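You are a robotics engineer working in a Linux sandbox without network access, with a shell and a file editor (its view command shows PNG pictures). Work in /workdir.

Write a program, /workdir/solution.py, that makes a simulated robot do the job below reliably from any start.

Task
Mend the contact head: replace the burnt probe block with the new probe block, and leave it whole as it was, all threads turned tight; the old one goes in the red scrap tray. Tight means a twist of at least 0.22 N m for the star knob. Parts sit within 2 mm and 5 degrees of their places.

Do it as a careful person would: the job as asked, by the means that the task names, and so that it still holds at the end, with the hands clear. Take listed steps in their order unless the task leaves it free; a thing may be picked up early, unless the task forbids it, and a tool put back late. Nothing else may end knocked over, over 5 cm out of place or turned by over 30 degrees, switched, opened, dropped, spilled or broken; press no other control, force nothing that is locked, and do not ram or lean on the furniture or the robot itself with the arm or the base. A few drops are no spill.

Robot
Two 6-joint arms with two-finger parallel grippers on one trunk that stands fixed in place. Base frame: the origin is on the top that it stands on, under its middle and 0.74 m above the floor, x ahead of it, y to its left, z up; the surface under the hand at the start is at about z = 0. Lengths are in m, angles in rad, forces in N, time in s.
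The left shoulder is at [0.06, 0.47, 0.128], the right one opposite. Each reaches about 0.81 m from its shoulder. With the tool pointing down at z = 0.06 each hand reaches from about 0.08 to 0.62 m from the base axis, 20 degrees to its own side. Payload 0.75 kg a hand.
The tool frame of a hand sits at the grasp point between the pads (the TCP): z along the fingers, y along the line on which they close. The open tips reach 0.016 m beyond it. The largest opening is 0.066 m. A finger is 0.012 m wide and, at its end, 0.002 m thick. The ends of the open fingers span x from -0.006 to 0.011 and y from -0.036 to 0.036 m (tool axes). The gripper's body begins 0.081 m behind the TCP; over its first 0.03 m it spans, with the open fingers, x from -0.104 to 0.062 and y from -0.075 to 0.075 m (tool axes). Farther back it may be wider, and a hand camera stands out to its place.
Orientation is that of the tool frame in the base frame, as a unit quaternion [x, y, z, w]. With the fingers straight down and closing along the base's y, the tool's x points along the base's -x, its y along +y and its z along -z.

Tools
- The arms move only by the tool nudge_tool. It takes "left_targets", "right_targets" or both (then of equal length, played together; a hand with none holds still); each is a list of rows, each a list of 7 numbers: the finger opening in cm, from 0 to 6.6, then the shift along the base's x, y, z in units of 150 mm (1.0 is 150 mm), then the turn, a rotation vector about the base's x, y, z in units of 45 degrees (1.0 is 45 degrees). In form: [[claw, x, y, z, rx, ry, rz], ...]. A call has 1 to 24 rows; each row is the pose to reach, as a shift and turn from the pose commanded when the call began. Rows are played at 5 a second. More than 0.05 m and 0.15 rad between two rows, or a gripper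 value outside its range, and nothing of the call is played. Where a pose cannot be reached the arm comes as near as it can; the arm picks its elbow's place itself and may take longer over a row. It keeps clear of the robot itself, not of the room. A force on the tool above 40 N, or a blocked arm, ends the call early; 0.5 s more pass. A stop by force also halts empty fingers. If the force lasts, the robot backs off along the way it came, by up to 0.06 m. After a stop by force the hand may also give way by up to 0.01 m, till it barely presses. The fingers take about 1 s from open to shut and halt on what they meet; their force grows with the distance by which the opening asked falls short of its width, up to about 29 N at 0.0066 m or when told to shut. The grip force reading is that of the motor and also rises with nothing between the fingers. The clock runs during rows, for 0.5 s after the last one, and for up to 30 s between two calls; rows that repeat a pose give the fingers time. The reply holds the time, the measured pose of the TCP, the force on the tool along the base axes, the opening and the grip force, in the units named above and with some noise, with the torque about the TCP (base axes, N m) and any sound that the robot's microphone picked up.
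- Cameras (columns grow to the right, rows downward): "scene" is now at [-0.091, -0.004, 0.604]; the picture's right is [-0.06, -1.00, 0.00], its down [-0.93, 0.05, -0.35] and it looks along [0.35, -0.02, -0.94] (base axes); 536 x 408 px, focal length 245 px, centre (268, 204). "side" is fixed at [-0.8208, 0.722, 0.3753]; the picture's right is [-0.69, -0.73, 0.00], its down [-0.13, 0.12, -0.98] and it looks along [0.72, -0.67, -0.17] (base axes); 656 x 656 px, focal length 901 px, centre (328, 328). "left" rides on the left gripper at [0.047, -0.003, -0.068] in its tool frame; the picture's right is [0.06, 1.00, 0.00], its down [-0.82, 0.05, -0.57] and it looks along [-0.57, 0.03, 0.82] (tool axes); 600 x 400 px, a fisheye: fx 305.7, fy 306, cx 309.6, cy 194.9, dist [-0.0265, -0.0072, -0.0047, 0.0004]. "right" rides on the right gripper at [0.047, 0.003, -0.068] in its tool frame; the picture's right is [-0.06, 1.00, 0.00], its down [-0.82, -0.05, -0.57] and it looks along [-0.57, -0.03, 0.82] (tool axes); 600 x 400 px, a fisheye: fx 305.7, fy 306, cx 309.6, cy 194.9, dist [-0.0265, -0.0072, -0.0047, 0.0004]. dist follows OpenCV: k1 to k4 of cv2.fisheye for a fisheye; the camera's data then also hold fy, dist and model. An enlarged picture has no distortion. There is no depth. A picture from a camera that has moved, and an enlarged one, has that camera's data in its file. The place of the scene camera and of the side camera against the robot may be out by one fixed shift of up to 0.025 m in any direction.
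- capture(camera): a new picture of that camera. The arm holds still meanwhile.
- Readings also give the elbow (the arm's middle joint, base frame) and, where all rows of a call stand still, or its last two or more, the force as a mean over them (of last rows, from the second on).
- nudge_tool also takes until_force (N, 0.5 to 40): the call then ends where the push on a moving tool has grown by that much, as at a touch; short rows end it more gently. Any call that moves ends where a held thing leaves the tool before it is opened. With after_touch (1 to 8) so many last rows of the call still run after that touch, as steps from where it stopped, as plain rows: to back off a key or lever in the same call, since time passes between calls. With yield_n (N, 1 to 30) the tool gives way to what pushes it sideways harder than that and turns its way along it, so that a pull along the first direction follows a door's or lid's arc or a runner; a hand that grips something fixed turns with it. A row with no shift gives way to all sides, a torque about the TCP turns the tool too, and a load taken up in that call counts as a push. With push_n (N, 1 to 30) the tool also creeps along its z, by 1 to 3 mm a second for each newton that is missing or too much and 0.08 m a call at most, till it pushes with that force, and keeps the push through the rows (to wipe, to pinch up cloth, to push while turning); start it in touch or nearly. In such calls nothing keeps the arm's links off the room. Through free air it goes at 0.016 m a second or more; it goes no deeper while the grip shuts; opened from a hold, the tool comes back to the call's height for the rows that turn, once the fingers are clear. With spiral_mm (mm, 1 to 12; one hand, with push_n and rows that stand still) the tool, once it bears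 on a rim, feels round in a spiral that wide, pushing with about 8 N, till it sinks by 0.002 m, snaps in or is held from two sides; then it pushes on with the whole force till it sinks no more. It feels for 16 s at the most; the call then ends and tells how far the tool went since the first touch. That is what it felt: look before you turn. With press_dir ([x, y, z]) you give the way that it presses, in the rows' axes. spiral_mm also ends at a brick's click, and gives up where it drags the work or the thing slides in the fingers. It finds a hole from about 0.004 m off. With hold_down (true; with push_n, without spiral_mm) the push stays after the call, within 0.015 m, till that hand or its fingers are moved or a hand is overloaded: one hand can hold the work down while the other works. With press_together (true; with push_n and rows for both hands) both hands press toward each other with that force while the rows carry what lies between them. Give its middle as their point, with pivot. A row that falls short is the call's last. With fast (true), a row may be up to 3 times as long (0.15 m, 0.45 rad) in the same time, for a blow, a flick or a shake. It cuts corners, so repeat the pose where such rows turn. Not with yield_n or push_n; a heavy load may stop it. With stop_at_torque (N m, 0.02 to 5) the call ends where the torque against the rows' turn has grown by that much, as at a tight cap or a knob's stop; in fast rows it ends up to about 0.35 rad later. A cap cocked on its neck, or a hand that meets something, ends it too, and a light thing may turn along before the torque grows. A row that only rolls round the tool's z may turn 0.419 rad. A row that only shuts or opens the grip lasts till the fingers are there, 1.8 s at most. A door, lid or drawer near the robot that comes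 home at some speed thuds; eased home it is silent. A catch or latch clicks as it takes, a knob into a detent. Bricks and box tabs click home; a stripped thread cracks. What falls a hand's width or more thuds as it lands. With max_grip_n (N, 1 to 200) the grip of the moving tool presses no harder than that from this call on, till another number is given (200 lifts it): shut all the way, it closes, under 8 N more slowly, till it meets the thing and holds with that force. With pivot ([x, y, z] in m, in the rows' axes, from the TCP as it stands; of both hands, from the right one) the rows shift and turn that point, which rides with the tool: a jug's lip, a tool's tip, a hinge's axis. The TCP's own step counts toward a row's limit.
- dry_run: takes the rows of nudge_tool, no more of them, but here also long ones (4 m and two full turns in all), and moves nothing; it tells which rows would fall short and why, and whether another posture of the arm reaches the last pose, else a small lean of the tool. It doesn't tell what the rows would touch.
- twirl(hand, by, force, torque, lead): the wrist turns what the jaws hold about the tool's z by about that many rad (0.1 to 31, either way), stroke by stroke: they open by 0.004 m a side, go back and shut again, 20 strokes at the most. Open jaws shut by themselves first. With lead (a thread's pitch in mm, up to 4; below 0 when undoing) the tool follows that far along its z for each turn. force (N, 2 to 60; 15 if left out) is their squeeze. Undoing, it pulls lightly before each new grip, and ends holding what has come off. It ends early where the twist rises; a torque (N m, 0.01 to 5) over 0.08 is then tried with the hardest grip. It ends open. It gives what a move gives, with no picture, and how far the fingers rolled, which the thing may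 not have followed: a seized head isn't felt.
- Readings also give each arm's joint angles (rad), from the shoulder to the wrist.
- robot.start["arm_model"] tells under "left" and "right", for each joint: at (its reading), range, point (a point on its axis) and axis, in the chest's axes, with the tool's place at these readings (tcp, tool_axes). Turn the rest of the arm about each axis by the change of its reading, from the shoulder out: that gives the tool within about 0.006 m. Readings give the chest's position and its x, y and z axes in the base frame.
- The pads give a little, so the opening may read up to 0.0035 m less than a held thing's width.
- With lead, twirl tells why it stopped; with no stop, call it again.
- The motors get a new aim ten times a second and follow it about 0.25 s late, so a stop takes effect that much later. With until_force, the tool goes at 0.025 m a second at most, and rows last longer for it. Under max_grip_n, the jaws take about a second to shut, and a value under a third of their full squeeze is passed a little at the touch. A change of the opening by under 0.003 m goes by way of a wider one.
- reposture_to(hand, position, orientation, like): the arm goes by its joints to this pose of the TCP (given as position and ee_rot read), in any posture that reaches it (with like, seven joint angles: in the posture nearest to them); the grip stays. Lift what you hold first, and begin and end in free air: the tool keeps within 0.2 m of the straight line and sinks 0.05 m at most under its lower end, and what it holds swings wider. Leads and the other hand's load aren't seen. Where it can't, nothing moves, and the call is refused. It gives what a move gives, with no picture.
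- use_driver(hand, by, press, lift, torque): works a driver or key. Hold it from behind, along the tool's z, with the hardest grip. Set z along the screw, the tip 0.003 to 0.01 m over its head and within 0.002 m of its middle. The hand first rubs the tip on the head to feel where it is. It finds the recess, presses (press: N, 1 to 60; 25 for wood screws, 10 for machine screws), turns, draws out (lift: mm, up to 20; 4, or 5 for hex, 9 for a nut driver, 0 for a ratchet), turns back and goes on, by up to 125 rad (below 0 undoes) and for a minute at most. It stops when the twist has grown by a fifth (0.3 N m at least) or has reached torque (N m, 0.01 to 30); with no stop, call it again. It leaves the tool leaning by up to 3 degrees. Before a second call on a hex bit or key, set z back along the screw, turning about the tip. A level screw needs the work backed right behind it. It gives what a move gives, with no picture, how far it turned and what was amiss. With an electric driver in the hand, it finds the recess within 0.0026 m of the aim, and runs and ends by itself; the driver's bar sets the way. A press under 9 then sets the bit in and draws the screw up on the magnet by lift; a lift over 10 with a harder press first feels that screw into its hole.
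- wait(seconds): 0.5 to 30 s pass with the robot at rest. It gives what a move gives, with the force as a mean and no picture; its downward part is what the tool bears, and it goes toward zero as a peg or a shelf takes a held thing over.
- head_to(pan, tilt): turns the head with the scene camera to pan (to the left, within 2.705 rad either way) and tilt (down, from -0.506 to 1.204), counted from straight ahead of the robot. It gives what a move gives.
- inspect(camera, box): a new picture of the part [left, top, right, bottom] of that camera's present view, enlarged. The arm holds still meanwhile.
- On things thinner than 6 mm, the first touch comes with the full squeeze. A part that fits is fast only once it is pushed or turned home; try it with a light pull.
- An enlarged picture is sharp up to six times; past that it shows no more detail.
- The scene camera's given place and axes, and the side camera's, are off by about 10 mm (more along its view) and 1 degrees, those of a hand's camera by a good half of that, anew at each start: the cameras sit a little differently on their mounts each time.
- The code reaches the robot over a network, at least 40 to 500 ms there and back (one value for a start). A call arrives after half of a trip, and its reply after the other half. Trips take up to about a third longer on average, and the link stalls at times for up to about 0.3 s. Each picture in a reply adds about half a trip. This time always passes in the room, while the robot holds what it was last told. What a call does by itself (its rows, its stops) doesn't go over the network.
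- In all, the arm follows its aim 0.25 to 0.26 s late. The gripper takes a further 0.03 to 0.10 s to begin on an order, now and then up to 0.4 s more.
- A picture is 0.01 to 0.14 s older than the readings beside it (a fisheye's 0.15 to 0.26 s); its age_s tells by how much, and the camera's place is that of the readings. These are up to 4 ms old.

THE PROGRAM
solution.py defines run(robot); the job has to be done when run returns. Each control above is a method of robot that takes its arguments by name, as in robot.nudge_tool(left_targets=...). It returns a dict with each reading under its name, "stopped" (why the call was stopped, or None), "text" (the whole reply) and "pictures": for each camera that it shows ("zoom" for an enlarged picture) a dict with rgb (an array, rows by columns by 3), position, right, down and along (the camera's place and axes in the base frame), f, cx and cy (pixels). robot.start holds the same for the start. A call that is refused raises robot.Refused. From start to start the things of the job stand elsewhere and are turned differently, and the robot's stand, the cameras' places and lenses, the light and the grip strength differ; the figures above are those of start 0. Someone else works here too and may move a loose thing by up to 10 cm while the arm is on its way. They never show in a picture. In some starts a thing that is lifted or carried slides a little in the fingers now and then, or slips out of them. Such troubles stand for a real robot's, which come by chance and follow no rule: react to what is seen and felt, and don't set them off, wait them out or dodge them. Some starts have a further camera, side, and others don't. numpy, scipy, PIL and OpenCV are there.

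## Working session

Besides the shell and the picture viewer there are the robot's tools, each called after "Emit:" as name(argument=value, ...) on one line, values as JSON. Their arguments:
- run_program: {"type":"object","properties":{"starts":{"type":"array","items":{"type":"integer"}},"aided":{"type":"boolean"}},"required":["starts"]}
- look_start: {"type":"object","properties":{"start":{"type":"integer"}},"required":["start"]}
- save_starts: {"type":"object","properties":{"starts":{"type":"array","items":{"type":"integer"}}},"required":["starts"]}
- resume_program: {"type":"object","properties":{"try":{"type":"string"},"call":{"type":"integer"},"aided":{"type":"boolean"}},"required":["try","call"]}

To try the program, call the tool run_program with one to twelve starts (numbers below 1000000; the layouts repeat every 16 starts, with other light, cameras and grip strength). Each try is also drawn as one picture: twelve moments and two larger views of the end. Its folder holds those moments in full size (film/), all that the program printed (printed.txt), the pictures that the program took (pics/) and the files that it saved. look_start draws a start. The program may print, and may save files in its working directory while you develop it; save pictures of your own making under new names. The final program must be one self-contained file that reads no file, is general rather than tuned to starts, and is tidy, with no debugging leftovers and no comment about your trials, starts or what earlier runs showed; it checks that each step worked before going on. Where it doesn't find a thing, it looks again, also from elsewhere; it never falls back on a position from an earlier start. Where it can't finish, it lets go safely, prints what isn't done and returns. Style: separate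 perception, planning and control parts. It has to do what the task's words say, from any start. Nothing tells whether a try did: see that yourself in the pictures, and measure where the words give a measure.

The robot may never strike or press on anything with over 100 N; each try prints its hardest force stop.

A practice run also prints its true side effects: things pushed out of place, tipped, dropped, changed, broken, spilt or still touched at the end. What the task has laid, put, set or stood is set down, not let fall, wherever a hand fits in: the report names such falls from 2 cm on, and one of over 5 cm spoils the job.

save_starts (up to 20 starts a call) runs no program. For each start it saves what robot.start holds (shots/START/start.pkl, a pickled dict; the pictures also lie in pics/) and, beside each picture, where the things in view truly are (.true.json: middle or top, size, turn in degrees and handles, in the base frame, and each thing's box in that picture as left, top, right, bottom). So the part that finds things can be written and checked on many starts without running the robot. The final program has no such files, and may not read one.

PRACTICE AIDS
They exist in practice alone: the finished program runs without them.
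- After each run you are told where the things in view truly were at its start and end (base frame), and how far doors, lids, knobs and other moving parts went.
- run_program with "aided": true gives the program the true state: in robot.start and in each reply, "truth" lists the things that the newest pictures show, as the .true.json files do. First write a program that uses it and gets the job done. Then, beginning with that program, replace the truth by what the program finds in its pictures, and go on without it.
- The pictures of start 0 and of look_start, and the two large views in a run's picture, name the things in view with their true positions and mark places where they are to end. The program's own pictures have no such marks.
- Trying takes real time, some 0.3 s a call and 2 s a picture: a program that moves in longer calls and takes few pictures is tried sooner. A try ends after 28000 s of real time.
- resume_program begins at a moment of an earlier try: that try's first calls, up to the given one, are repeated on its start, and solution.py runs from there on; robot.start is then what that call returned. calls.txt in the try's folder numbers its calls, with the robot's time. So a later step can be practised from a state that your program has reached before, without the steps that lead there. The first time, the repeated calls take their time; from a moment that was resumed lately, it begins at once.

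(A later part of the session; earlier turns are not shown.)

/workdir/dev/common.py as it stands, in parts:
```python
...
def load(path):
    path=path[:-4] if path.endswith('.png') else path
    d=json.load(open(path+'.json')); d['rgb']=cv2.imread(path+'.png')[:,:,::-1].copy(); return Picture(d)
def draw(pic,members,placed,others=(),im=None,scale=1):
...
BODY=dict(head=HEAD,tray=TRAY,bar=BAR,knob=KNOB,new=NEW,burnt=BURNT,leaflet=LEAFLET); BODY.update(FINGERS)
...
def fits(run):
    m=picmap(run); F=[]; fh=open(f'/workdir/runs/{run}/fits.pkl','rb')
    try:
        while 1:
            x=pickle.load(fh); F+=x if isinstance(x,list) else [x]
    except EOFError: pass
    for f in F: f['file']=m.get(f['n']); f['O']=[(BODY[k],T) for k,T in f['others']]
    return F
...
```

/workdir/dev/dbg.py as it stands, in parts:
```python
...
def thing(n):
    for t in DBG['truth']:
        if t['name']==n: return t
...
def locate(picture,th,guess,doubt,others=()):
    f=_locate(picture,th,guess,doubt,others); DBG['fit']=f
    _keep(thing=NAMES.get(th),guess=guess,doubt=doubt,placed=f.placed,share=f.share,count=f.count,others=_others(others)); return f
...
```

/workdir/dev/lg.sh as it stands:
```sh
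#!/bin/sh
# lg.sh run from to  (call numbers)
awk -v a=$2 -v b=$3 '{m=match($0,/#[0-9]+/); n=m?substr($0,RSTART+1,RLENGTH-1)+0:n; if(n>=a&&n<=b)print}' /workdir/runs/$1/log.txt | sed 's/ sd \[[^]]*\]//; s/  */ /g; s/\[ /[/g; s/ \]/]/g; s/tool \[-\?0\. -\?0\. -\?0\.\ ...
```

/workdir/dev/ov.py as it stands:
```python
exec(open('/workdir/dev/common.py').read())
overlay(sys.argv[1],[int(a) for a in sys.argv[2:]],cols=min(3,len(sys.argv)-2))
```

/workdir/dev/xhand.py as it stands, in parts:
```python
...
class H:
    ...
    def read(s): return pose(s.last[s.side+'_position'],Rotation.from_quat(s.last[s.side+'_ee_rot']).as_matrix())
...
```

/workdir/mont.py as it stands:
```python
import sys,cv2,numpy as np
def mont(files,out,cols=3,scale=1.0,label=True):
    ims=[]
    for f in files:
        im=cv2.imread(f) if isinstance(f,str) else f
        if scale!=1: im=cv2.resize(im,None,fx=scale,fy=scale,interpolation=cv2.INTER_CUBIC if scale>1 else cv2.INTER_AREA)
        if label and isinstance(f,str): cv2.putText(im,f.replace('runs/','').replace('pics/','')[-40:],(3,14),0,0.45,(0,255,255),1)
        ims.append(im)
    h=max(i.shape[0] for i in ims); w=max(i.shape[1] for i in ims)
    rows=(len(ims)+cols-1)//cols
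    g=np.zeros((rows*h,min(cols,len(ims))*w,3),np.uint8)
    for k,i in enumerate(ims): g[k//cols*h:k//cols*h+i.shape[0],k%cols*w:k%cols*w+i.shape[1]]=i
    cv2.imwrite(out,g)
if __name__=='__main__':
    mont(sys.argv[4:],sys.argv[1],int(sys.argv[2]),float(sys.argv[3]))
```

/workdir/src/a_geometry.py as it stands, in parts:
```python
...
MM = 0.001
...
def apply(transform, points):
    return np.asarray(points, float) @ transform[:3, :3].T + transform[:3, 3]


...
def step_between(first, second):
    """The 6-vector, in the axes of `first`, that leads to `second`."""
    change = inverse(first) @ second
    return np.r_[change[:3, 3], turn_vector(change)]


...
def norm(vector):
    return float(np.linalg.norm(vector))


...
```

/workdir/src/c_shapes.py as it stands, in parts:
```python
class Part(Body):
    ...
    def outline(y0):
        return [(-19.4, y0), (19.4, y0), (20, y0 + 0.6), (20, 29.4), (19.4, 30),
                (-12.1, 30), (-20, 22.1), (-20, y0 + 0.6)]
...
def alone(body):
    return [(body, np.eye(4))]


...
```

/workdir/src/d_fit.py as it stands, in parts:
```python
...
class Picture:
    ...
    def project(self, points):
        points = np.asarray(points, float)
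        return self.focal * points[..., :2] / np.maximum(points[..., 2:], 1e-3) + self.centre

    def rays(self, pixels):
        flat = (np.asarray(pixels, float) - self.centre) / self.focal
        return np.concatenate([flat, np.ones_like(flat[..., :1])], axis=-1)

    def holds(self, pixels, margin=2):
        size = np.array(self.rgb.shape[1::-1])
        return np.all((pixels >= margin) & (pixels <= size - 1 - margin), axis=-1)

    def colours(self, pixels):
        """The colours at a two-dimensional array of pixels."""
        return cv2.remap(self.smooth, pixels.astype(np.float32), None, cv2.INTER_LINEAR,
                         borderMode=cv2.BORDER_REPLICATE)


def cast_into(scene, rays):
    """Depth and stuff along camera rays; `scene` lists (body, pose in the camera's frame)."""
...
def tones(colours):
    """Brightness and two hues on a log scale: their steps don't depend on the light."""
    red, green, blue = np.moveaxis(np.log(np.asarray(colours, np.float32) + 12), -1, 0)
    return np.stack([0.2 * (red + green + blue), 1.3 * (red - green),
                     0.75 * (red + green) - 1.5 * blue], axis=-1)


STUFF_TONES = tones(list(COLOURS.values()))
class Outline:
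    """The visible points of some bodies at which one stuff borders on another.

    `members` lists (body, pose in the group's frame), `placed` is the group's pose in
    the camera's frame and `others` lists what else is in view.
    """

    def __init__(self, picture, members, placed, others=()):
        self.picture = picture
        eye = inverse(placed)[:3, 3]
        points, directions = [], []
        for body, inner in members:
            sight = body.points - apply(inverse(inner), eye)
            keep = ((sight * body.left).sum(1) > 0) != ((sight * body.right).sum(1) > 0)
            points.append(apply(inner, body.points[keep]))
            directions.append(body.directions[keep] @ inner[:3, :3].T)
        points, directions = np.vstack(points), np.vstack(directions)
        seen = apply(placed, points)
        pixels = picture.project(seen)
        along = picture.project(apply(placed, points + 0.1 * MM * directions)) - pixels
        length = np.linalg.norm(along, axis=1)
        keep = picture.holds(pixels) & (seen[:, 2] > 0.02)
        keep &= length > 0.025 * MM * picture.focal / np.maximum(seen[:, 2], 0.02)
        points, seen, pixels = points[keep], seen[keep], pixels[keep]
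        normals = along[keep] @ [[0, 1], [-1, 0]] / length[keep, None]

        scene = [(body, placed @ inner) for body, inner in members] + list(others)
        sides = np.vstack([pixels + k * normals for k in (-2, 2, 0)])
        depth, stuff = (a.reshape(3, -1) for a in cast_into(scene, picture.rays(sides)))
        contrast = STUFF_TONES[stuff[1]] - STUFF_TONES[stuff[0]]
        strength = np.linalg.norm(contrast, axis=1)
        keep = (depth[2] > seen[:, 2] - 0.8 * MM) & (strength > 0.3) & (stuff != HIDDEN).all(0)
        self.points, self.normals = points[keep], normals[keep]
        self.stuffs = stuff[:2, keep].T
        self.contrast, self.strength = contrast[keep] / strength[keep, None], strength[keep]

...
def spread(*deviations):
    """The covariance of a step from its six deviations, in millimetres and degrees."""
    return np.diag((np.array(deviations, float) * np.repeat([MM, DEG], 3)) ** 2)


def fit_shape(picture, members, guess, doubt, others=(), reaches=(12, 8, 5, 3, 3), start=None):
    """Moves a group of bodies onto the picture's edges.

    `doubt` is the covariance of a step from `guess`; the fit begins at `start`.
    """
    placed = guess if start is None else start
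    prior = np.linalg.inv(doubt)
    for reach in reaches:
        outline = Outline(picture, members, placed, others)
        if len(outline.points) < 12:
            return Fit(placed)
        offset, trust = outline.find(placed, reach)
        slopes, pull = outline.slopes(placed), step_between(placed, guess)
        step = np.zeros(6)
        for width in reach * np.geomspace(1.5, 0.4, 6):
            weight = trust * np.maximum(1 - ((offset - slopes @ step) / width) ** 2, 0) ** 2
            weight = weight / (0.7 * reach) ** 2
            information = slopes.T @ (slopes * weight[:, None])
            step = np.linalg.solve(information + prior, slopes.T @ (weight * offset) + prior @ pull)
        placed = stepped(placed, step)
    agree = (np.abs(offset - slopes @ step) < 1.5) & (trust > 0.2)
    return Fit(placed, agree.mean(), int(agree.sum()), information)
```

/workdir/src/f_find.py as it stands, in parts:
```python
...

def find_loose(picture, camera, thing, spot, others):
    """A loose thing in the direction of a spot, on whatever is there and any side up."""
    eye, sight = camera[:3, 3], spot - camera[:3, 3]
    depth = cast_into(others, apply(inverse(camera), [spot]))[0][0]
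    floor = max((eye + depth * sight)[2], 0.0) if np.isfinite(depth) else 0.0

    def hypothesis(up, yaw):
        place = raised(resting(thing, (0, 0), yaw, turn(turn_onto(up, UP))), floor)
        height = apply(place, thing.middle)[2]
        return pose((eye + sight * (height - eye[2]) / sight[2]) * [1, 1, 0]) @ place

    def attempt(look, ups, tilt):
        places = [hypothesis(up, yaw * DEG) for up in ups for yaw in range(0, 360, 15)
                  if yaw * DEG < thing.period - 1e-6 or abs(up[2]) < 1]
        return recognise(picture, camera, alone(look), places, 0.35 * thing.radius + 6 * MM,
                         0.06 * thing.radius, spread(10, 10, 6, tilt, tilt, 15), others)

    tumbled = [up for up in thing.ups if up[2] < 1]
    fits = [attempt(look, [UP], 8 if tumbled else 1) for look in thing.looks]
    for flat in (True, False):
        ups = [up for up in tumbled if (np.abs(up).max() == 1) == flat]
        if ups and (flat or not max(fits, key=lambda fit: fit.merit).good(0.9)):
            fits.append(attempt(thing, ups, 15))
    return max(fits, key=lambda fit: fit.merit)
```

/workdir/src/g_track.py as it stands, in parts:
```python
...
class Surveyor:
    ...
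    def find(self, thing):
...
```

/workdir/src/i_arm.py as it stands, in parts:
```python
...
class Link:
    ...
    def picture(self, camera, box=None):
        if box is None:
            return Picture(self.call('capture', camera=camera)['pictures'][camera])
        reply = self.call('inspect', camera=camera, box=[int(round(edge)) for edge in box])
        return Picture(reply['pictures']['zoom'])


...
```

```bash
cd /workdir; grep -n "SNAP\|TROUBLE" runs/018_start11/log.txt | tail -22; n=$(grep "SNAP step 6" runs/018_start11/log.txt | head -1 | sed 's/#\([0-9]*\).*/\1/'); dev/lg.sh 018_start11 $n 548 | grep -v "cannot reach" | cut -c1-190 | head -90
```

```text
1:#0 SNAP step 0
11:#17 SNAP step 1
96:#184 SNAP step 2
120:#228 SNAP step 3
150:#282 SNAP step 4
178:#336 SNAP step 5
204:#394 SNAP step 6
217:#416 TROUBLE the star knob slipped out of the fingers
219:#419 SNAP step 6
236:#436 TROUBLE the star knob is not where it was
237:#438 SNAP step 6
244:#443 TROUBLE the star knob is not where it was
245:#443 SNAP step 6
276:#472 TROUBLE no way was found to grip the star knob
277:#472 SNAP step 6
307:#499 TROUBLE no way was found to grip the star knob
308:#499 SNAP step 6
339:#527 TROUBLE no way was found to grip the star knob
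340:#527 SNAP step 6
355:#541 TROUBLE the star knob is not where it was
356:#541 SNAP step 6
363:#546 TROUBLE the star knob is not where it was
 #394 sight head True 1.00 349 tool [0.8 -0.2 -0.1] [0. -0. -0.2] 
 #394 sight bar True 0.87 156 tool [0. 0.1 0.1] [0.1 -0. -0.] at [-0.3 0.1 48.3] [0.5 -0.2 -0.] true [130. -77. 54.] y0 t0
#394 SNAP step 6
#394 >> put_on star knob t=494 real=503
#394 >> pick star knob t=494 real=503
#399 travel [-75.2 -130.6 74.9] [0.6 -0.8 90.1] F[0. -0.3 1.1] w55.5 g0 true [54. -208. 13.] y-118 t0
 #400 sight knob True 0.93 100 tool [0.1 0. -1.2] [-0.1 0. -0.] at [-75.7 -135.3 0.] [-0. 0. 0.5] true [54. -208. 13.] y-118 t0
 #403 sight knob True 0.93 99 tool [-0.1 -0. -0.] [-0. -0. 0.] at [-75.4 -135.2 0.] [-0. 0. 0.4] true [54. -208. 13.] y-118 t0
#406 advance=0 [-75. -132.5 25.] [0. 0.1 90.4] F[0.2 -0.6 0.1] w55.5 g0 true [54. -208. 13.] y-118 t0
 #407 sight knob True 0.82 86 tool [-0. 0. 0.2] [0.1 -0. -0.] at [-75.2 -135.4 0.] [-0. 0. 0.5] true [54. -208. 13.] y-118 t0
#408 shut_on [-75. -132.7 24.9] [-0. 0.1 90.4] F[-0.6 -0.9 2.5] w30.2 g33 true [54. -208. 13.] y-118 t0
#412 draw_up=1 [-73.8 -132.1 44.4] [0.1 -0.7 90.6] F[0.3 0. -1.6] w30.2 g33 | load [-73.8 -134.6 -40.5] [0.6 -0.4 0.6] true [55. -208. 32.] y-118 t1
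 #413 load True 0.90 55 change [0.1 -0.4 -0.] [-0.7 -0. -0.]
#413 >> insert t=512 real=525
 #416 STOP nudge_tool stopped in row 7 (right hand): the held thing left the tool; the commanded pose is now the measured one
#416 TROUBLE the star knob slipped out of the fingers
 #417 TEXT ['heard: thud']
#419 SNAP step 6
#419 >> put_on star knob t=519 real=531
#419 >> know star knob t=519 real=531
#422 travel [113.4 -325. 284.6] [0.1 -0.5 -0.6] F[1. 0.7 1.] w19.8 g0 true [-11. -247. -727.] y81 t180
 #424 recognise star knob 0.27 45 mid [-79. 423. 14.] y-41 t48 true [-11. -247. -727.] y81 t180
 #425 recognise star knob 0.36 96 mid [-62. -410. 15.] y45 t54 true [-11. -247. -727.] y81 t180
 #426 recognise star knob 0.22 30 mid [173. -127. 29.] y-134 t35 true [-11. -247. -727.] y81 t180
#426 >> search_for star knob t=524 real=611
#430 travel [17. -25.1 172.] [0.6 -0.2 90.2] F[0.4 -2.6 -0.7] w19.8 g0 true [-11. -247. -727.] y81 t180
 #431 sight head True 0.99 344 tool [1.3 -1. 0.7] [-0.3 -0.1 -0.3] 
 #431 recognise star knob 0.21 101 mid [173. -130. 30.] y5 t93 true [-11. -247. -727.] y81 t180
 #431 recognise star knob 0.81 369 mid [132. -106. 61.] y-88 t91 true [-11. -247. -727.] y81 t180
#431 >> pick star knob t=581 real=673
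#435 travel [32.2 -43. 109.5] [26.3 34.1 9.1] F[1.2 1.5 -1.] w57.0 g0 true [-11. -247. -727.] y81 t180
 #436 sight head True 0.96 322 tool [-3.2 -2.1 -3.5] [-1. 0.4 0.5] 
 #436 sight knob False 0.54 245  at [-9.2 -30. 61.8] [-70.9 69.9 -67.7] true [-11. -247. -727.] y81 t180
 #436 recognise star knob 0.91 247 mid [172. -45. 47.] y89 t89 true [-11. -247. -727.] y81 t180
#436 TROUBLE the star knob is not where it was
#438 SNAP step 6
#438 >> put_on star knob t=627 real=704
#438 >> pick star knob t=627 real=704
#442 travel [27.3 28.8 114.1] [0.9 -24.4 0.1] F[-0.4 -2.1 0.1] w54.8 g0 true [-11. -247. -727.] y81 t180
 #443 sight head True 0.78 68 tool [4.5 2.2 1.7] [1.5 -0.5 -0.4] 
 #443 sight knob False 0.33 19  at [55.4 30.8 46.5] [-68.9 -69.2 69.2] true [-11. -247. -727.] y81 t180
 #443 recognise star knob 0.42 68 mid [173. -26. 52.] y50 t91 true [-11. -247. -727.] y81 t180
#443 TROUBLE the star knob is not where it was
#443 SNAP step 6
#443 >> put_on star knob t=632 real=730
#443 >> know star knob t=632 real=730
#445 travel [111.9 -317.9 280.7] [0.4 0.4 -0.] F[0.4 0. -1.2] w54.8 g0 true [-11. -247. -727.] y81 t180
 #447 recognise star knob 0.27 46 mid [-83. 423. 15.] y-41 t47 true [-11. -247. -727.] y81 t180
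 #448 recognise star knob 0.77 372 mid [-70. -418. 21.] y44 t125 true [-11. -247. -727.] y81 t180
#448 >> pick star knob t=656 real=788
#472 TROUBLE no way was found to grip the star knob
#472 SNAP step 6
#472 >> put_on star knob t=656 real=806
#472 >> know star knob t=656 real=806
 #474 recognise star knob 0.30 50 mid [-84. 423. 14.] y-41 t46 true [-11. -247. -727.] y81 t180
 #475 recognise star knob 0.77 372 mid [-70. -418. 21.] y44 t125 true [-11. -247. -727.] y81 t180
#475 >> pick star knob t=656 real=853
#499 TROUBLE no way was found to grip the star knob
#499 SNAP step 6
#499 >> put_on star knob t=656 real=873
#499 >> know star knob t=656 real=873
 #501 recognise star knob 0.27 46 mid [-75. 423. 14.] y139 t46 true [-11. -247. -727.] y81 t180
 #502 recognise star knob 0.77 372 mid [-83. -418. 21.] y44 t125 true [-11. -247. -727.] y81 t180
#502 >> pick star knob t=656 real=915
#527 TROUBLE no way was found to grip the star knob
#527 SNAP step 6
#527 >> put_on star knob t=656 real=933
#527 >> know star knob t=656 real=933
 #529 recognise star knob 0.27 45 mid [-73. 423. 14.] y-139 t46 true [-11. -247. -727.] y81 t180
 #530 recognise star knob 0.37 99 mid [-84. -410. 15.] y135 t54 true [-11. -247. -727.] y81 t180
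 #531 recognise star knob 0.23 31 mid [173. -127. 29.] y-134 t35 true [-11. -247. -727.] y81 t180
#531 >> search_for star knob t=656 real=1003
#535 travel [17.7 -24.7 171.] [0.4 0. 90.3] F[-0.9 -2.6 -0.2] w54.8 g0 true [-11. -247. -727.] y81 t180
 #536 sight head True 0.99 487 tool [-1.4 -0.1 1.7] [-0.4 -0.2 -0.] 
 #536 recognise star knob 0.91 311 mid [171. -41. 51.] y89 t93 true [-11. -247. -727.] y81 t180
#536 >> pick star knob t=840 real=1022
#540 travel [15.8 33. 112.6] [-2. -37.5 0.4] F[-0.1 -2.2 -0.1] w54.8 g0 true [-11. -247. -727.] y81 t180
 #541 sight head False 0.82 14  
 #541 sight knob False 0.31 21  at [55. 34.7 51.9] [-71.5 -71.6 67.6] true [-11. -247. -727.] y81 t180
 #541 recognise star knob 0.82 245 mid [98. -64. 86.] y-179 t45 true [-11. -247. -727.] y81 t180
#541 TROUBLE the star knob is not where it was
#541 SNAP step 6
#541 >> put_on star knob t=852 real=1047
#541 >> pick star knob t=852 real=1047
#545 travel [-4.9 11. 136.] [12.9 38.8 27.5] F[-1.3 -2.8 -0.5] w54.8 g0 true [-11. -247. -727.] y81 t180
 #546 sight head True 0.97 347 tool [-1.9 -2. -2.5] [-0.8 0.3 0.5] 
 #546 sight knob False 0.24 16  at [-39.1 11.8 77.1] [-69. -0.8 -166.1] true [-11. -247. -727.] y81 t180
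 #546 recognise star knob 0.90 316 mid [171. -36. 51.] y45 t97 true [-11. -247. -727.] y81 t180
#546 TROUBLE the star knob is not where it was
#546 >> clear_away t=877 real=1076
```

View /workdir/runs/018_start11/film.png

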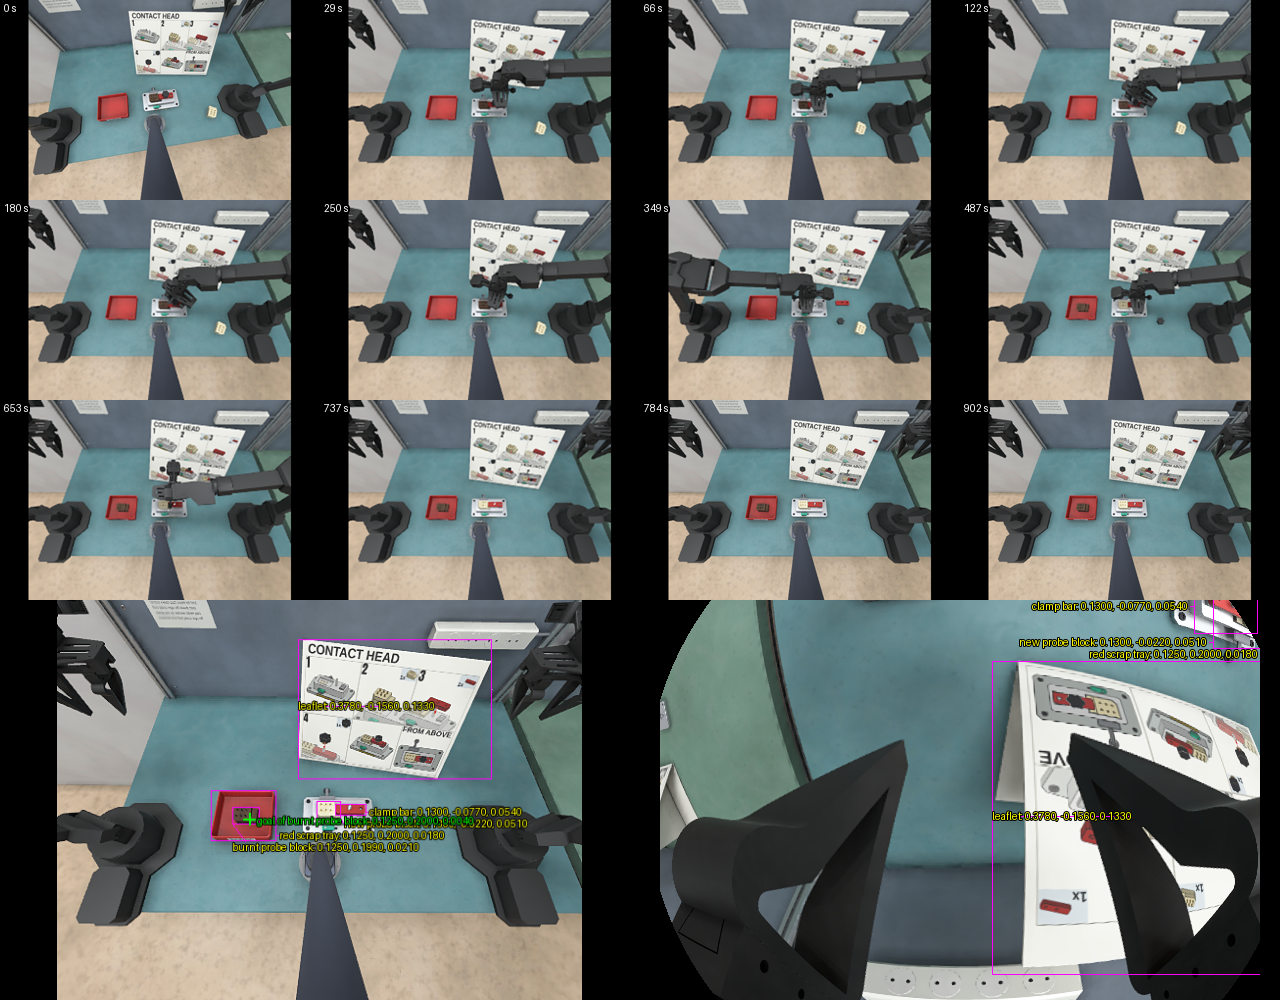

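```bash
cd /workdir; sed -n '413,419p' runs/018_start11/calls.txt | cut -c1-200; python3 dev/ov.py 018_start11 431 436 448 536 541 546
```

```text
413 512.6 s inspect
414 513.2 s dry_run
415 514.2 s nudge_tool
416 516.4 s nudge_tool
417 517.8 s nudge_tool
418 518.7 s nudge_tool
419 519.9 s nudge_tool
```

View /tmp/m.png

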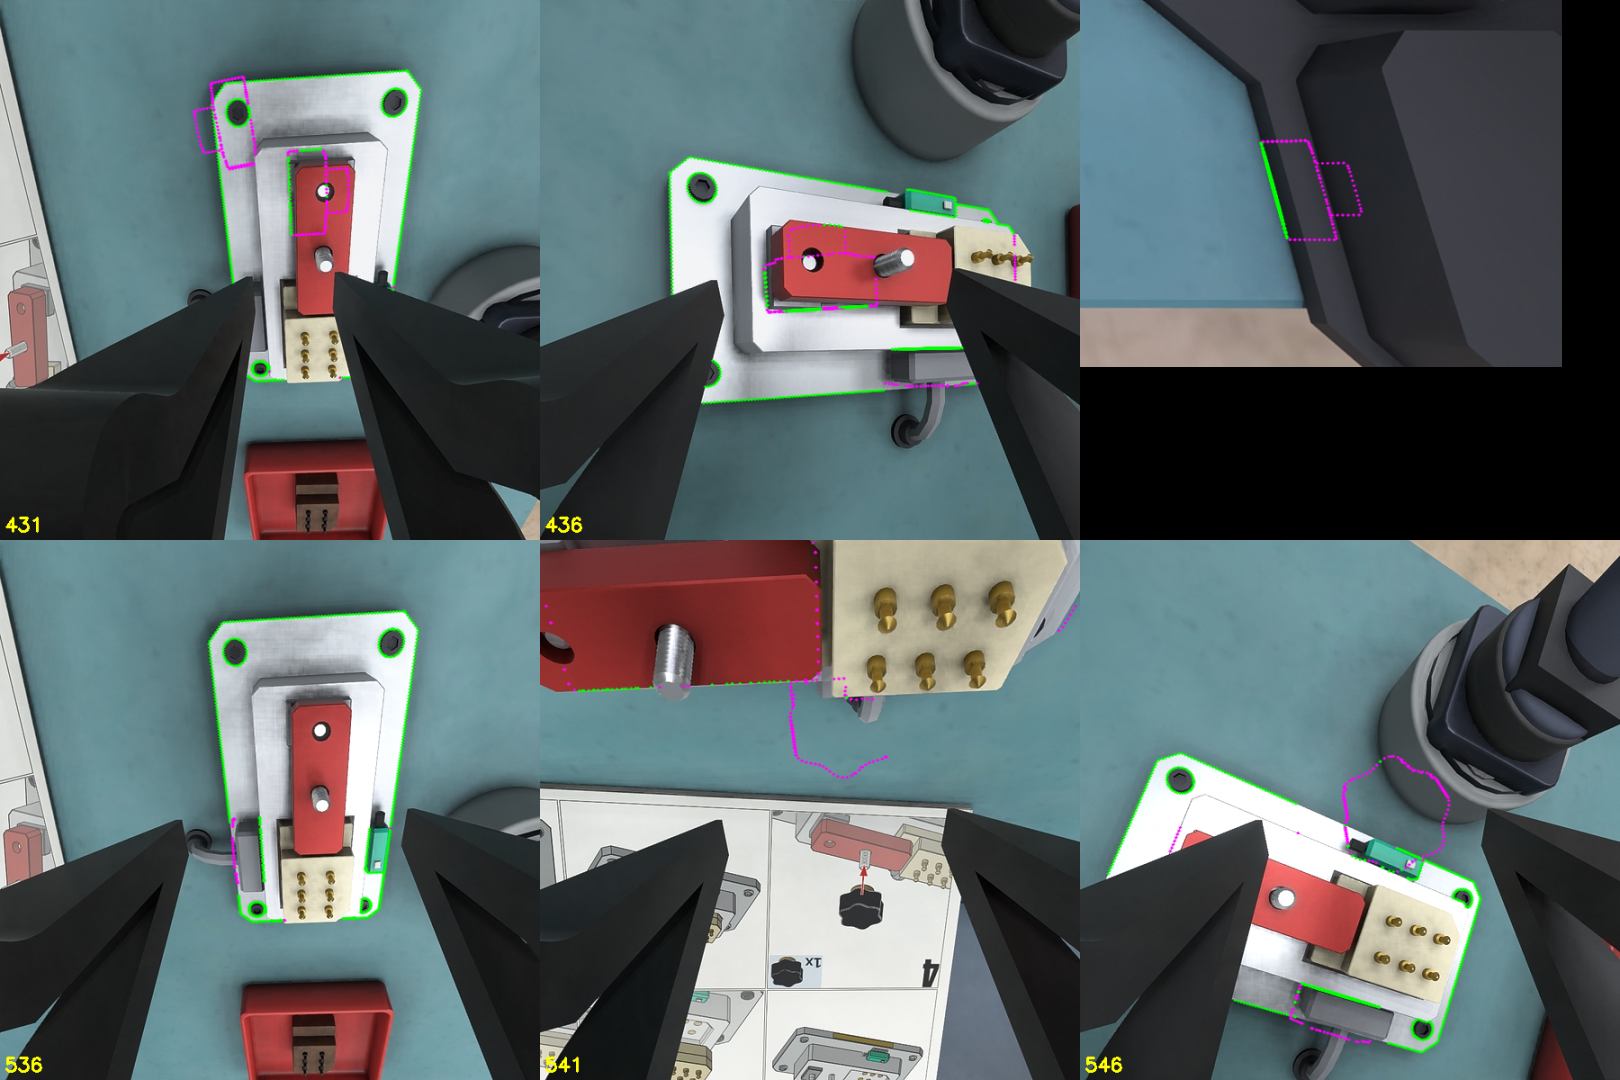

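```bash
cd /workdir; python3 - <<'EOF'
p='/workdir/src/d_fit.py'; s=open(p).read()
s=s.replace('''        self.points, self.normals = points[keep], normals[keep]
''','''        cells = pixels[keep] // 2 @ [1, 10000]
        keep = np.flatnonzero(keep)[np.sort(np.unique(cells, return_index=True)[1])]
        self.points, self.normals = points[keep], normals[keep]
''')
s=s.replace('''    """The visible points of some bodies at which one stuff borders on another.
''','''    """The visible points of some bodies at which one stuff borders on another, none twice.
''')
open(p,'w').write(s)
p='/workdir/src/f_find.py'; s=open(p).read()
s=s.replace('''def find_loose(''','''def showing(picture, thing, placed, others):
    """The share of the thing's patch in which the picture has its colour, not the backdrop's."""
    corners = picture.project(apply(placed, thing.corners))
    pixels = np.stack(np.meshgrid(*np.linspace(corners.min(0), corners.max(0), 24).T), axis=-1)
    tone, pixels = tones(picture.colours(pixels)).reshape(-1, 3), pixels.reshape(-1, 2)
    depth, stuff = cast_into([(thing, placed)], picture.rays(pixels))
    other_depth, other_stuff = cast_into(others, picture.rays(pixels))
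    own, other = (np.linalg.norm(tone - STUFF_TONES[s], axis=1) for s in (stuff, other_stuff))
    shown = (depth < other_depth) & picture.holds(pixels) & (own < other)
    return shown.sum() / max(np.isfinite(depth).sum(), 1)


def find_loose(''')
open(p,'w').write(s)
EOF
cat > /tmp/t.py <<'EOF'
exec(open('/workdir/dev/common.py').read())
import os
for run in sys.argv[1:]:
    for f in fits(run):
        if 'truth' in f and f['thing'] not in('tray',):
            pic=load(f['file']); th=BODY[f['thing']]; O=f['O']
            g=fit_shape(pic,alone(th),f['placed'],spread(1,1,1,1,1,1),O,reaches=(3,))
            t=f['truth']; mid=apply(f['camera']@f['placed'],th.middle)
            ok=t and norm(mid-t['centre'])<0.035
            print(run,f['n'],f['thing'],'TRUE ' if ok else 'false','%.2f %d -> %.2f %d  showing %.2f'%(f['share'],f['count'],g.share,g.count,showing(pic,th,f['placed'],O)))
EOF
python3 /tmp/t.py 018_start11 018_start6 018_start8 018_start10 017_start11
```

```text
018_start11 11 new TRUE  0.99 363 -> 0.99 333  showing 0.95
018_start11 424 knob false 0.27 45 -> 0.24 29  showing 1.00
018_start11 425 knob false 0.36 96 -> 0.15 18  showing 0.74
018_start11 426 knob false 0.22 30 -> 0.15 13  showing 0.00
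018_start11 431 knob false 0.21 101 -> 0.04 4  showing 0.03
018_start11 431 knob false 0.81 369 -> 0.33 35  showing 0.20
018_start11 436 knob false 0.91 247 -> 0.61 39  showing 0.00
018_start11 443 knob false 0.42 68 -> 0.12 12  showing 0.00
018_start11 447 knob false 0.27 46 -> 0.21 26  showing 1.00
018_start11 448 knob false 0.77 372 -> 0.43 60  showing 0.73
018_start11 474 knob false 0.30 50 -> 0.22 27  showing 1.00
018_start11 475 knob false 0.77 372 -> 0.43 60  showing 0.73
018_start11 501 knob false 0.27 46 -> 0.20 25  showing 1.00
018_start11 502 knob false 0.77 372 -> 0.43 63  showing 0.74
018_start11 529 knob false 0.27 45 -> 0.20 24  showing 1.00
018_start11 530 knob false 0.37 99 -> 0.22 31  showing 0.74
018_start11 531 knob false 0.23 31 -> 0.16 14  showing 0.00
018_start11 536 knob false 0.91 311 -> 0.54 28  showing 0.00
018_start11 541 knob false 0.82 245 -> 0.47 19  showing 0.02
018_start11 546 knob false 0.90 316 -> 0.63 56  showing 0.01
018_start6 11 new TRUE  0.95 372 -> 0.95 340  showing 0.96
018_start6 433 knob TRUE  0.76 81 -> 0.49 50  showing 1.00
018_start6 447 knob TRUE  0.72 75 -> 0.49 49  showing 1.00
018_start6 455 knob TRUE  0.86 146 -> 0.81 95  showing 0.99
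018_start8 11 new TRUE  0.99 368 -> 0.99 335  showing 1.00
018_start8 334 new TRUE  0.90 111 -> 0.89 104  showing 0.22
018_start10 11 new TRUE  0.98 387 -> 0.99 336  showing 0.98
018_start10 337 new TRUE  0.99 385 -> 0.99 329  showing 0.98
017_start11 11 new TRUE  0.99 364 -> 1.00 337  showing 0.96
017_start11 297 new TRUE  0.93 257 -> 0.93 228  showing 0.61
```

```bash
cd /workdir; for s in 6 10; do n=$(grep TROUBLE runs/018_start$s/log.txt | head -1 | sed 's/#\([0-9]*\).*/\1/'); echo == $s; dev/lg.sh 018_start$s $((n-6)) $((n+28)) | cut -c1-170; done
```

```text
== 6
#429 travel [123.9 -28.9 74.7] [0.1 -0.4 44.] F[1. 0.1 1.4] w55.2 g0 true [299. -106. 13.] y-45 t0
 #430 sight knob True 0.74 77 tool [-0. 0.2 6.2] [0.5 -0.3 0.] at [119. -33.9 0.] [0. 0. -46.1] true [299. -106. 13.] y-45 t0
 #433 sight knob False 0.67 71  at [119. -33.9 0.] [0. 0. -46.1] true [299. -106. 13.] y-45 t0
 #433 recognise star knob 0.76 81 mid [298. -107. 14.] y15 t3 true [299. -106. 13.] y-45 t0
#433 TROUBLE the star knob is not where it was
#435 SNAP step 6
#435 >> put_on star knob t=487 real=538
#435 >> pick star knob t=487 real=538
#439 travel [122.1 -33.1 70.8] [-0.1 0.1 43.9] F[1.1 0.4 -1.6] w55.2 g0 true [299. -106. 13.] y-45 t0
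 #440 sight knob True 0.72 78 tool [-0.6 -0.2 -1.3] [-0.5 -0.2 -0.] at [119.1 -33.2 0.] [-0. -0. 15.1] true [299. -106. 13.] y-45 t0
 #443 sight knob True 0.71 75 tool [0.3 0.2 0.4] [0.3 -0. 0.1] at [117.9 -34.4 0.] [-0. -0. 14.] true [299. -106. 13.] y-45 t0
#446 advance=0 [121.5 -31.1 26.9] [0.1 -0.2 43.8] F[0.4 0. 1.5] w55.2 g0 true [299. -106. 13.] y-45 t0
 #447 sight knob False 0.67 70  at [117.9 -34.4 0.] [-0. -0. 14.] true [299. -106. 13.] y-45 t0
 #447 recognise star knob 0.72 75 mid [299. -106. 14.] y15 t3 true [299. -106. 13.] y-45 t0
#447 TROUBLE the star knob is not where it was
#449 SNAP step 6
#449 >> put_on star knob t=520 real=595
#449 >> know star knob t=520 real=595
#453 travel [55.1 -326.2 285.2] [0.9 -0.3 -1.] F[2. 1. 1.8] w55.2 g0 true [299. -106. 13.] y-45 t0
 #455 recognise star knob 0.86 146 mid [302. -105. 10.] y14 t0 true [299. -106. 13.] y-45 t0
#455 >> pick star knob t=525 real=622
#460 travel [125.3 -30.2 71.1] [-0.5 -0.2 44.2] F[-1.8 -2.9 -0.6] w55.2 g0 true [299. -106. 13.] y-45 t0
 #461 sight knob True 0.72 76 tool [0.3 0.1 -1.] [-0.1 -0. -0.] at [119.2 -32.6 0.] [-0. -0. 14.3] true [299. -106. 13.] y-45 t0
== 10
#329 draw_up=1 [75.9 -206.3 46.5] [-0.6 0.2 -18.7] F[1.4 -0.1 -3.5] w39.9 g33 | load [71.6 -254.1 -13.8] [0.1 -0.1 -108.5] true [250. -275. 37.] y-108 t0
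 #330 load True 0.93 331 change [2.7 -0.8 1.3] [-0.2 0.3 -0.3]
#330 >> insert t=365 real=388
#332 TROUBLE the new probe block slipped out of the fingers
#333 SNAP step 4
#333 >> put_on new probe block t=367 real=389
#333 >> know new probe block t=367 real=389
#335 travel [61.5 -331.5 280.5] [1. 0.2 -1.8] F[-0.4 -0.6 -1.] w37.8 g0 true [258. -255. 17.] y-170 t0
 #337 recognise new probe block 0.99 385 mid [260. -248. 11.] y-168 t0 true [258. -255. 17.] y-170 t0
#337 >> pick new probe block t=370 real=396
#342 travel [83.1 -187.1 79.] [0.1 -0.1 -80.2] F[-0.5 -0.4 -0.3] w63.6 g0 true [258. -255. 17.] y-170 t0
 #343 sight new True 0.94 324 tool [0.9 0.1 0.2] [0. -0.5 -0.] at [79.2 -183.6 0.] [0. -0. -169.8] true [258. -255. 17.] y-170 t0
 #345 sight new True 0.96 334 tool [0.1 0.1 2.6] [-0.2 0.2 -0.] at [78.9 -183.7 0.] [0. -0. -169.8] true [258. -255. 17.] y-170 t0
#350 advance=0 [80.2 -189.2 28.2] [-0. -0.3 -79.8] F[-0.2 0.8 0.9] w63.6 g0 true [258. -255. 17.] y-170 t0
 #351 sight new True 0.94 336 tool [0. 0.1 -3.] [-0.2 0.1 -0.] at [78.9 -183.9 0.] [0. -0. -169.8] true [258. -255. 17.] y-170 t0
#354 shut_on [78.8 -189.1 27.1] [-0.2 0. -79.9] F[-0.1 0.4 0.3] w39.5 g33 true [256. -255. 17.] y-170 t0
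#358 draw_up=1 [78.4 -188.3 46.] [-0.1 0.1 -79.9] F[0. 0.9 -2.3] w39.5 g33 | load [78.5 -235.1 -15.1] [0. 0.2 -169.8] true [256. -254. 36.] y-170 t0
 #359 load True 0.93 331 change [1.1 -0.1 0.9] [-0.1 0.1 0.]
#359 >> insert t=390 real=416
```

```bash
cd /workdir; cat > dev/crop.py <<'EOF'
# crop.py run thing n1 n2 ... : raw crop + overlay around the last fit of that thing
exec(open('/workdir/dev/common.py').read())
ims=[]
for spec in sys.argv[2:]:
    run,n=spec.split(':') if ':' in spec else (run,spec); n=int(n)
    f=[f for f in fits(run) if f['n']==n and f['thing']==sys.argv[1]][-1]; th=BODY[f['thing']]
    pic=load(f['file']); c=pic.project(apply(f['placed'],th.middle)); r=int(1.4*th.radius*pic.focal/apply(f['placed'],th.middle)[2])
    for ov in (0,1):
        im=cv2.resize(pic.rgb[:,:,::-1].copy(),None,fx=2,fy=2,interpolation=cv2.INTER_CUBIC)
        im=np.uint8(255*(im/255.)**0.7)
        if ov: draw(pic,alone(th),f['placed'],f['O'],im,2)
        im=cv2.getRectSubPix(im,(4*r,4*r),(float(2*c[0]),float(2*c[1]))); im=cv2.resize(im,(400,400))
        cv2.putText(im,'%d %.2f'%(n,f['share']),(5,390),0,0.6,(0,255,255),1); ims.append(im)
mont(ims,'/tmp/m.png',4,1)
EOF
python3 dev/crop.py knob 018_start6:430 433 447 018_start11:407
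```

```text
(no output)
```

View /tmp/m.png

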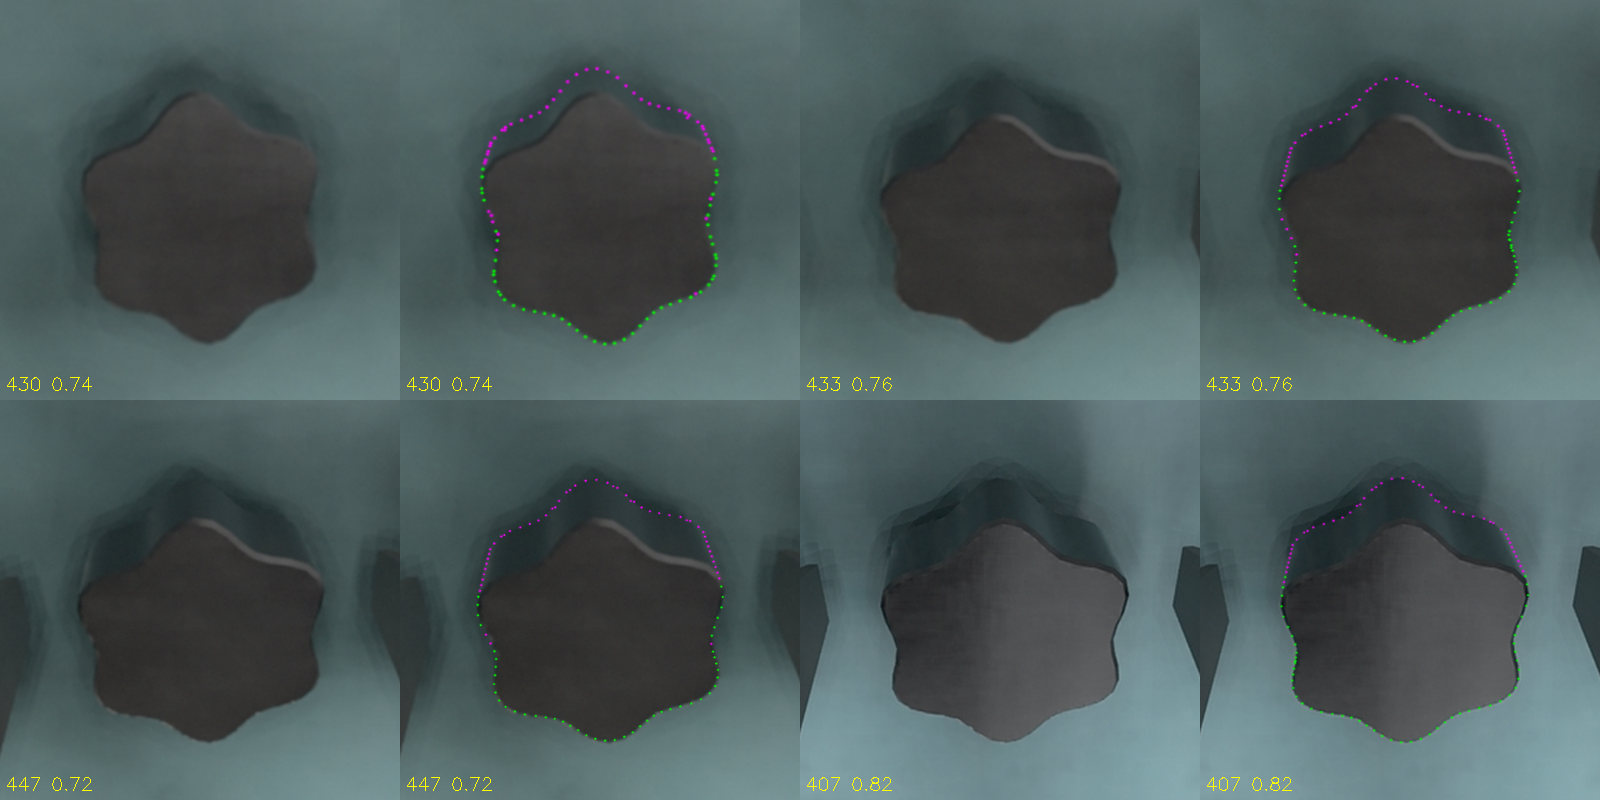

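```bash
cd /workdir; python3 - <<'EOF'
p='/workdir/src/d_fit.py'; s=open(p).read()
s=s.replace('''    agree = (np.abs(offset - slopes @ step) < 1.5) & (trust > 0.2)
''','''    slack = np.clip(0.35 * MM * picture.focal / apply(placed, outline.points)[:, 2], 1.5, 2.5)
    agree = (np.abs(offset - slopes @ step) < slack) & (trust > 0.2)
''')
open(p,'w').write(s)
EOF
cat > /tmp/t.py <<'EOF'
exec(open('/workdir/dev/common.py').read())
R={}
for run in sys.argv[1:]:
    for f in fits(run):
        if 'guess' in f and f['thing'] not in('head',) and f['share']<0.86:
            pic=load(f['file']); th=BODY[f['thing']]; O=f['O']
            g=locate(pic,th,f['guess'],f['doubt'],O)
            R.setdefault(f['thing'],[]).append((round(g.share,2),round(f['share'],2),g.count,round(norm(step_between(g.placed,f['placed'])[:3])*1e3,1),run[4:],f['n']))
for k,v in R.items():
    v.sort(); print(k,len(v),'max move',max(x[3] for x in v)); print('  ',*[' '.join(map(str,x))+';' for x in v[:7]])
EOF
python3 /tmp/t.py 018_start{0,6,7,8,9,10,12,13,14,15,27} 017_start11
```

```text
bar 20 max move 1.3
   0.73 0.73 93 0.0 start8 657; 0.74 0.74 96 0.0 start9 629; 0.77 0.77 98 0.0 start6 682; 0.77 0.77 99 0.0 start12 631; 0.79 0.79 100 0.0 start13 665; 0.79 0.79 101 0.0 start27 645; 0.8 0.8 102 0.0 start7 617;
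burnt 12 max move 0.1
   0.74 0.72 137 0.0 start12 266; 0.81 0.8 151 0.0 start9 259; 0.84 0.81 152 0.0 start13 274; 0.84 0.82 142 0.0 start8 325; 0.84 0.83 137 0.0 start11 247; 0.84 0.83 157 0.0 start8 290; 0.84 0.85 149 0.0 start6 265;
new 52 max move 0.2
   0.0 0.0 0 0.0 start8 334; 0.54 0.56 147 0.1 start11 297; 0.79 0.77 291 0.0 start6 339; 0.8 0.73 268 0.0 start10 363; 0.8 0.79 295 0.0 start9 328; 0.81 0.78 276 0.0 start27 361; 0.81 0.79 246 0.0 start9 631;
knob 38 max move 0.1
   0.69 0.67 72 0.1 start6 433; 0.71 0.7 72 0.0 start27 441; 0.71 0.7 72 0.1 start13 442; 0.71 0.71 74 0.0 start6 443; 0.71 0.71 74 0.0 start6 464; 0.72 0.67 73 0.1 start6 447; 0.72 0.72 76 0.0 start6 440;
tray 1 max move 0.0
   0.84 0.84 47 0.0 start27 296;
```

```bash
cd /workdir; cat > /tmp/t.py <<'EOF'
exec(open('/workdir/dev/common.py').read())
ims=[]
for run,n in (('018_start6',433),('018_start27',441),('018_start13',442),('018_start8',657)):
    f=[f for f in fits(run) if f['n']==n and f['thing']!='head'][0]; th=BODY[f['thing']]
    pic=load(f['file']); c=pic.project(apply(f['placed'],th.middle)); r=int(1.1*th.radius*pic.focal/apply(f['placed'],th.middle)[2])
    for look in th.looks:
        g=fit_shape(pic,alone(look),f['guess'],f['doubt'],f['O'])
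        o=Outline(pic,alone(look),g.placed,f['O']); off,tr=o.find(g.placed,3)
        print(run,n,'%.2f'%g.share,'lowtrust %.2f off %.2f'%((tr<=0.2).mean(),((tr>0.2)&(abs(off)>2)).mean()))
        im=cv2.resize(pic.rgb[:,:,::-1].copy(),None,fx=2,fy=2,interpolation=cv2.INTER_CUBIC); im=np.uint8(255*(im/255.)**0.7)
        draw(pic,alone(look),g.placed,f['O'],im,2)
        im=cv2.getRectSubPix(im,(4*r,4*r),(float(2*c[0]),float(2*c[1]))); ims.append(cv2.resize(im,(400,400)))
mont(ims,'/tmp/m.png',4,1)
EOF
python3 /tmp/t.py
```

```text
018_start6 433 0.45 lowtrust 0.47 off 0.05
018_start6 433 0.69 lowtrust 0.22 off 0.08
018_start27 441 0.53 lowtrust 0.44 off 0.03
018_start27 441 0.71 lowtrust 0.25 off 0.04
018_start13 442 0.54 lowtrust 0.41 off 0.05
018_start13 442 0.71 lowtrust 0.28 off 0.01
018_start8 657 0.71 lowtrust 0.00 off 0.09
018_start8 657 0.71 lowtrust 0.00 off 0.09
```

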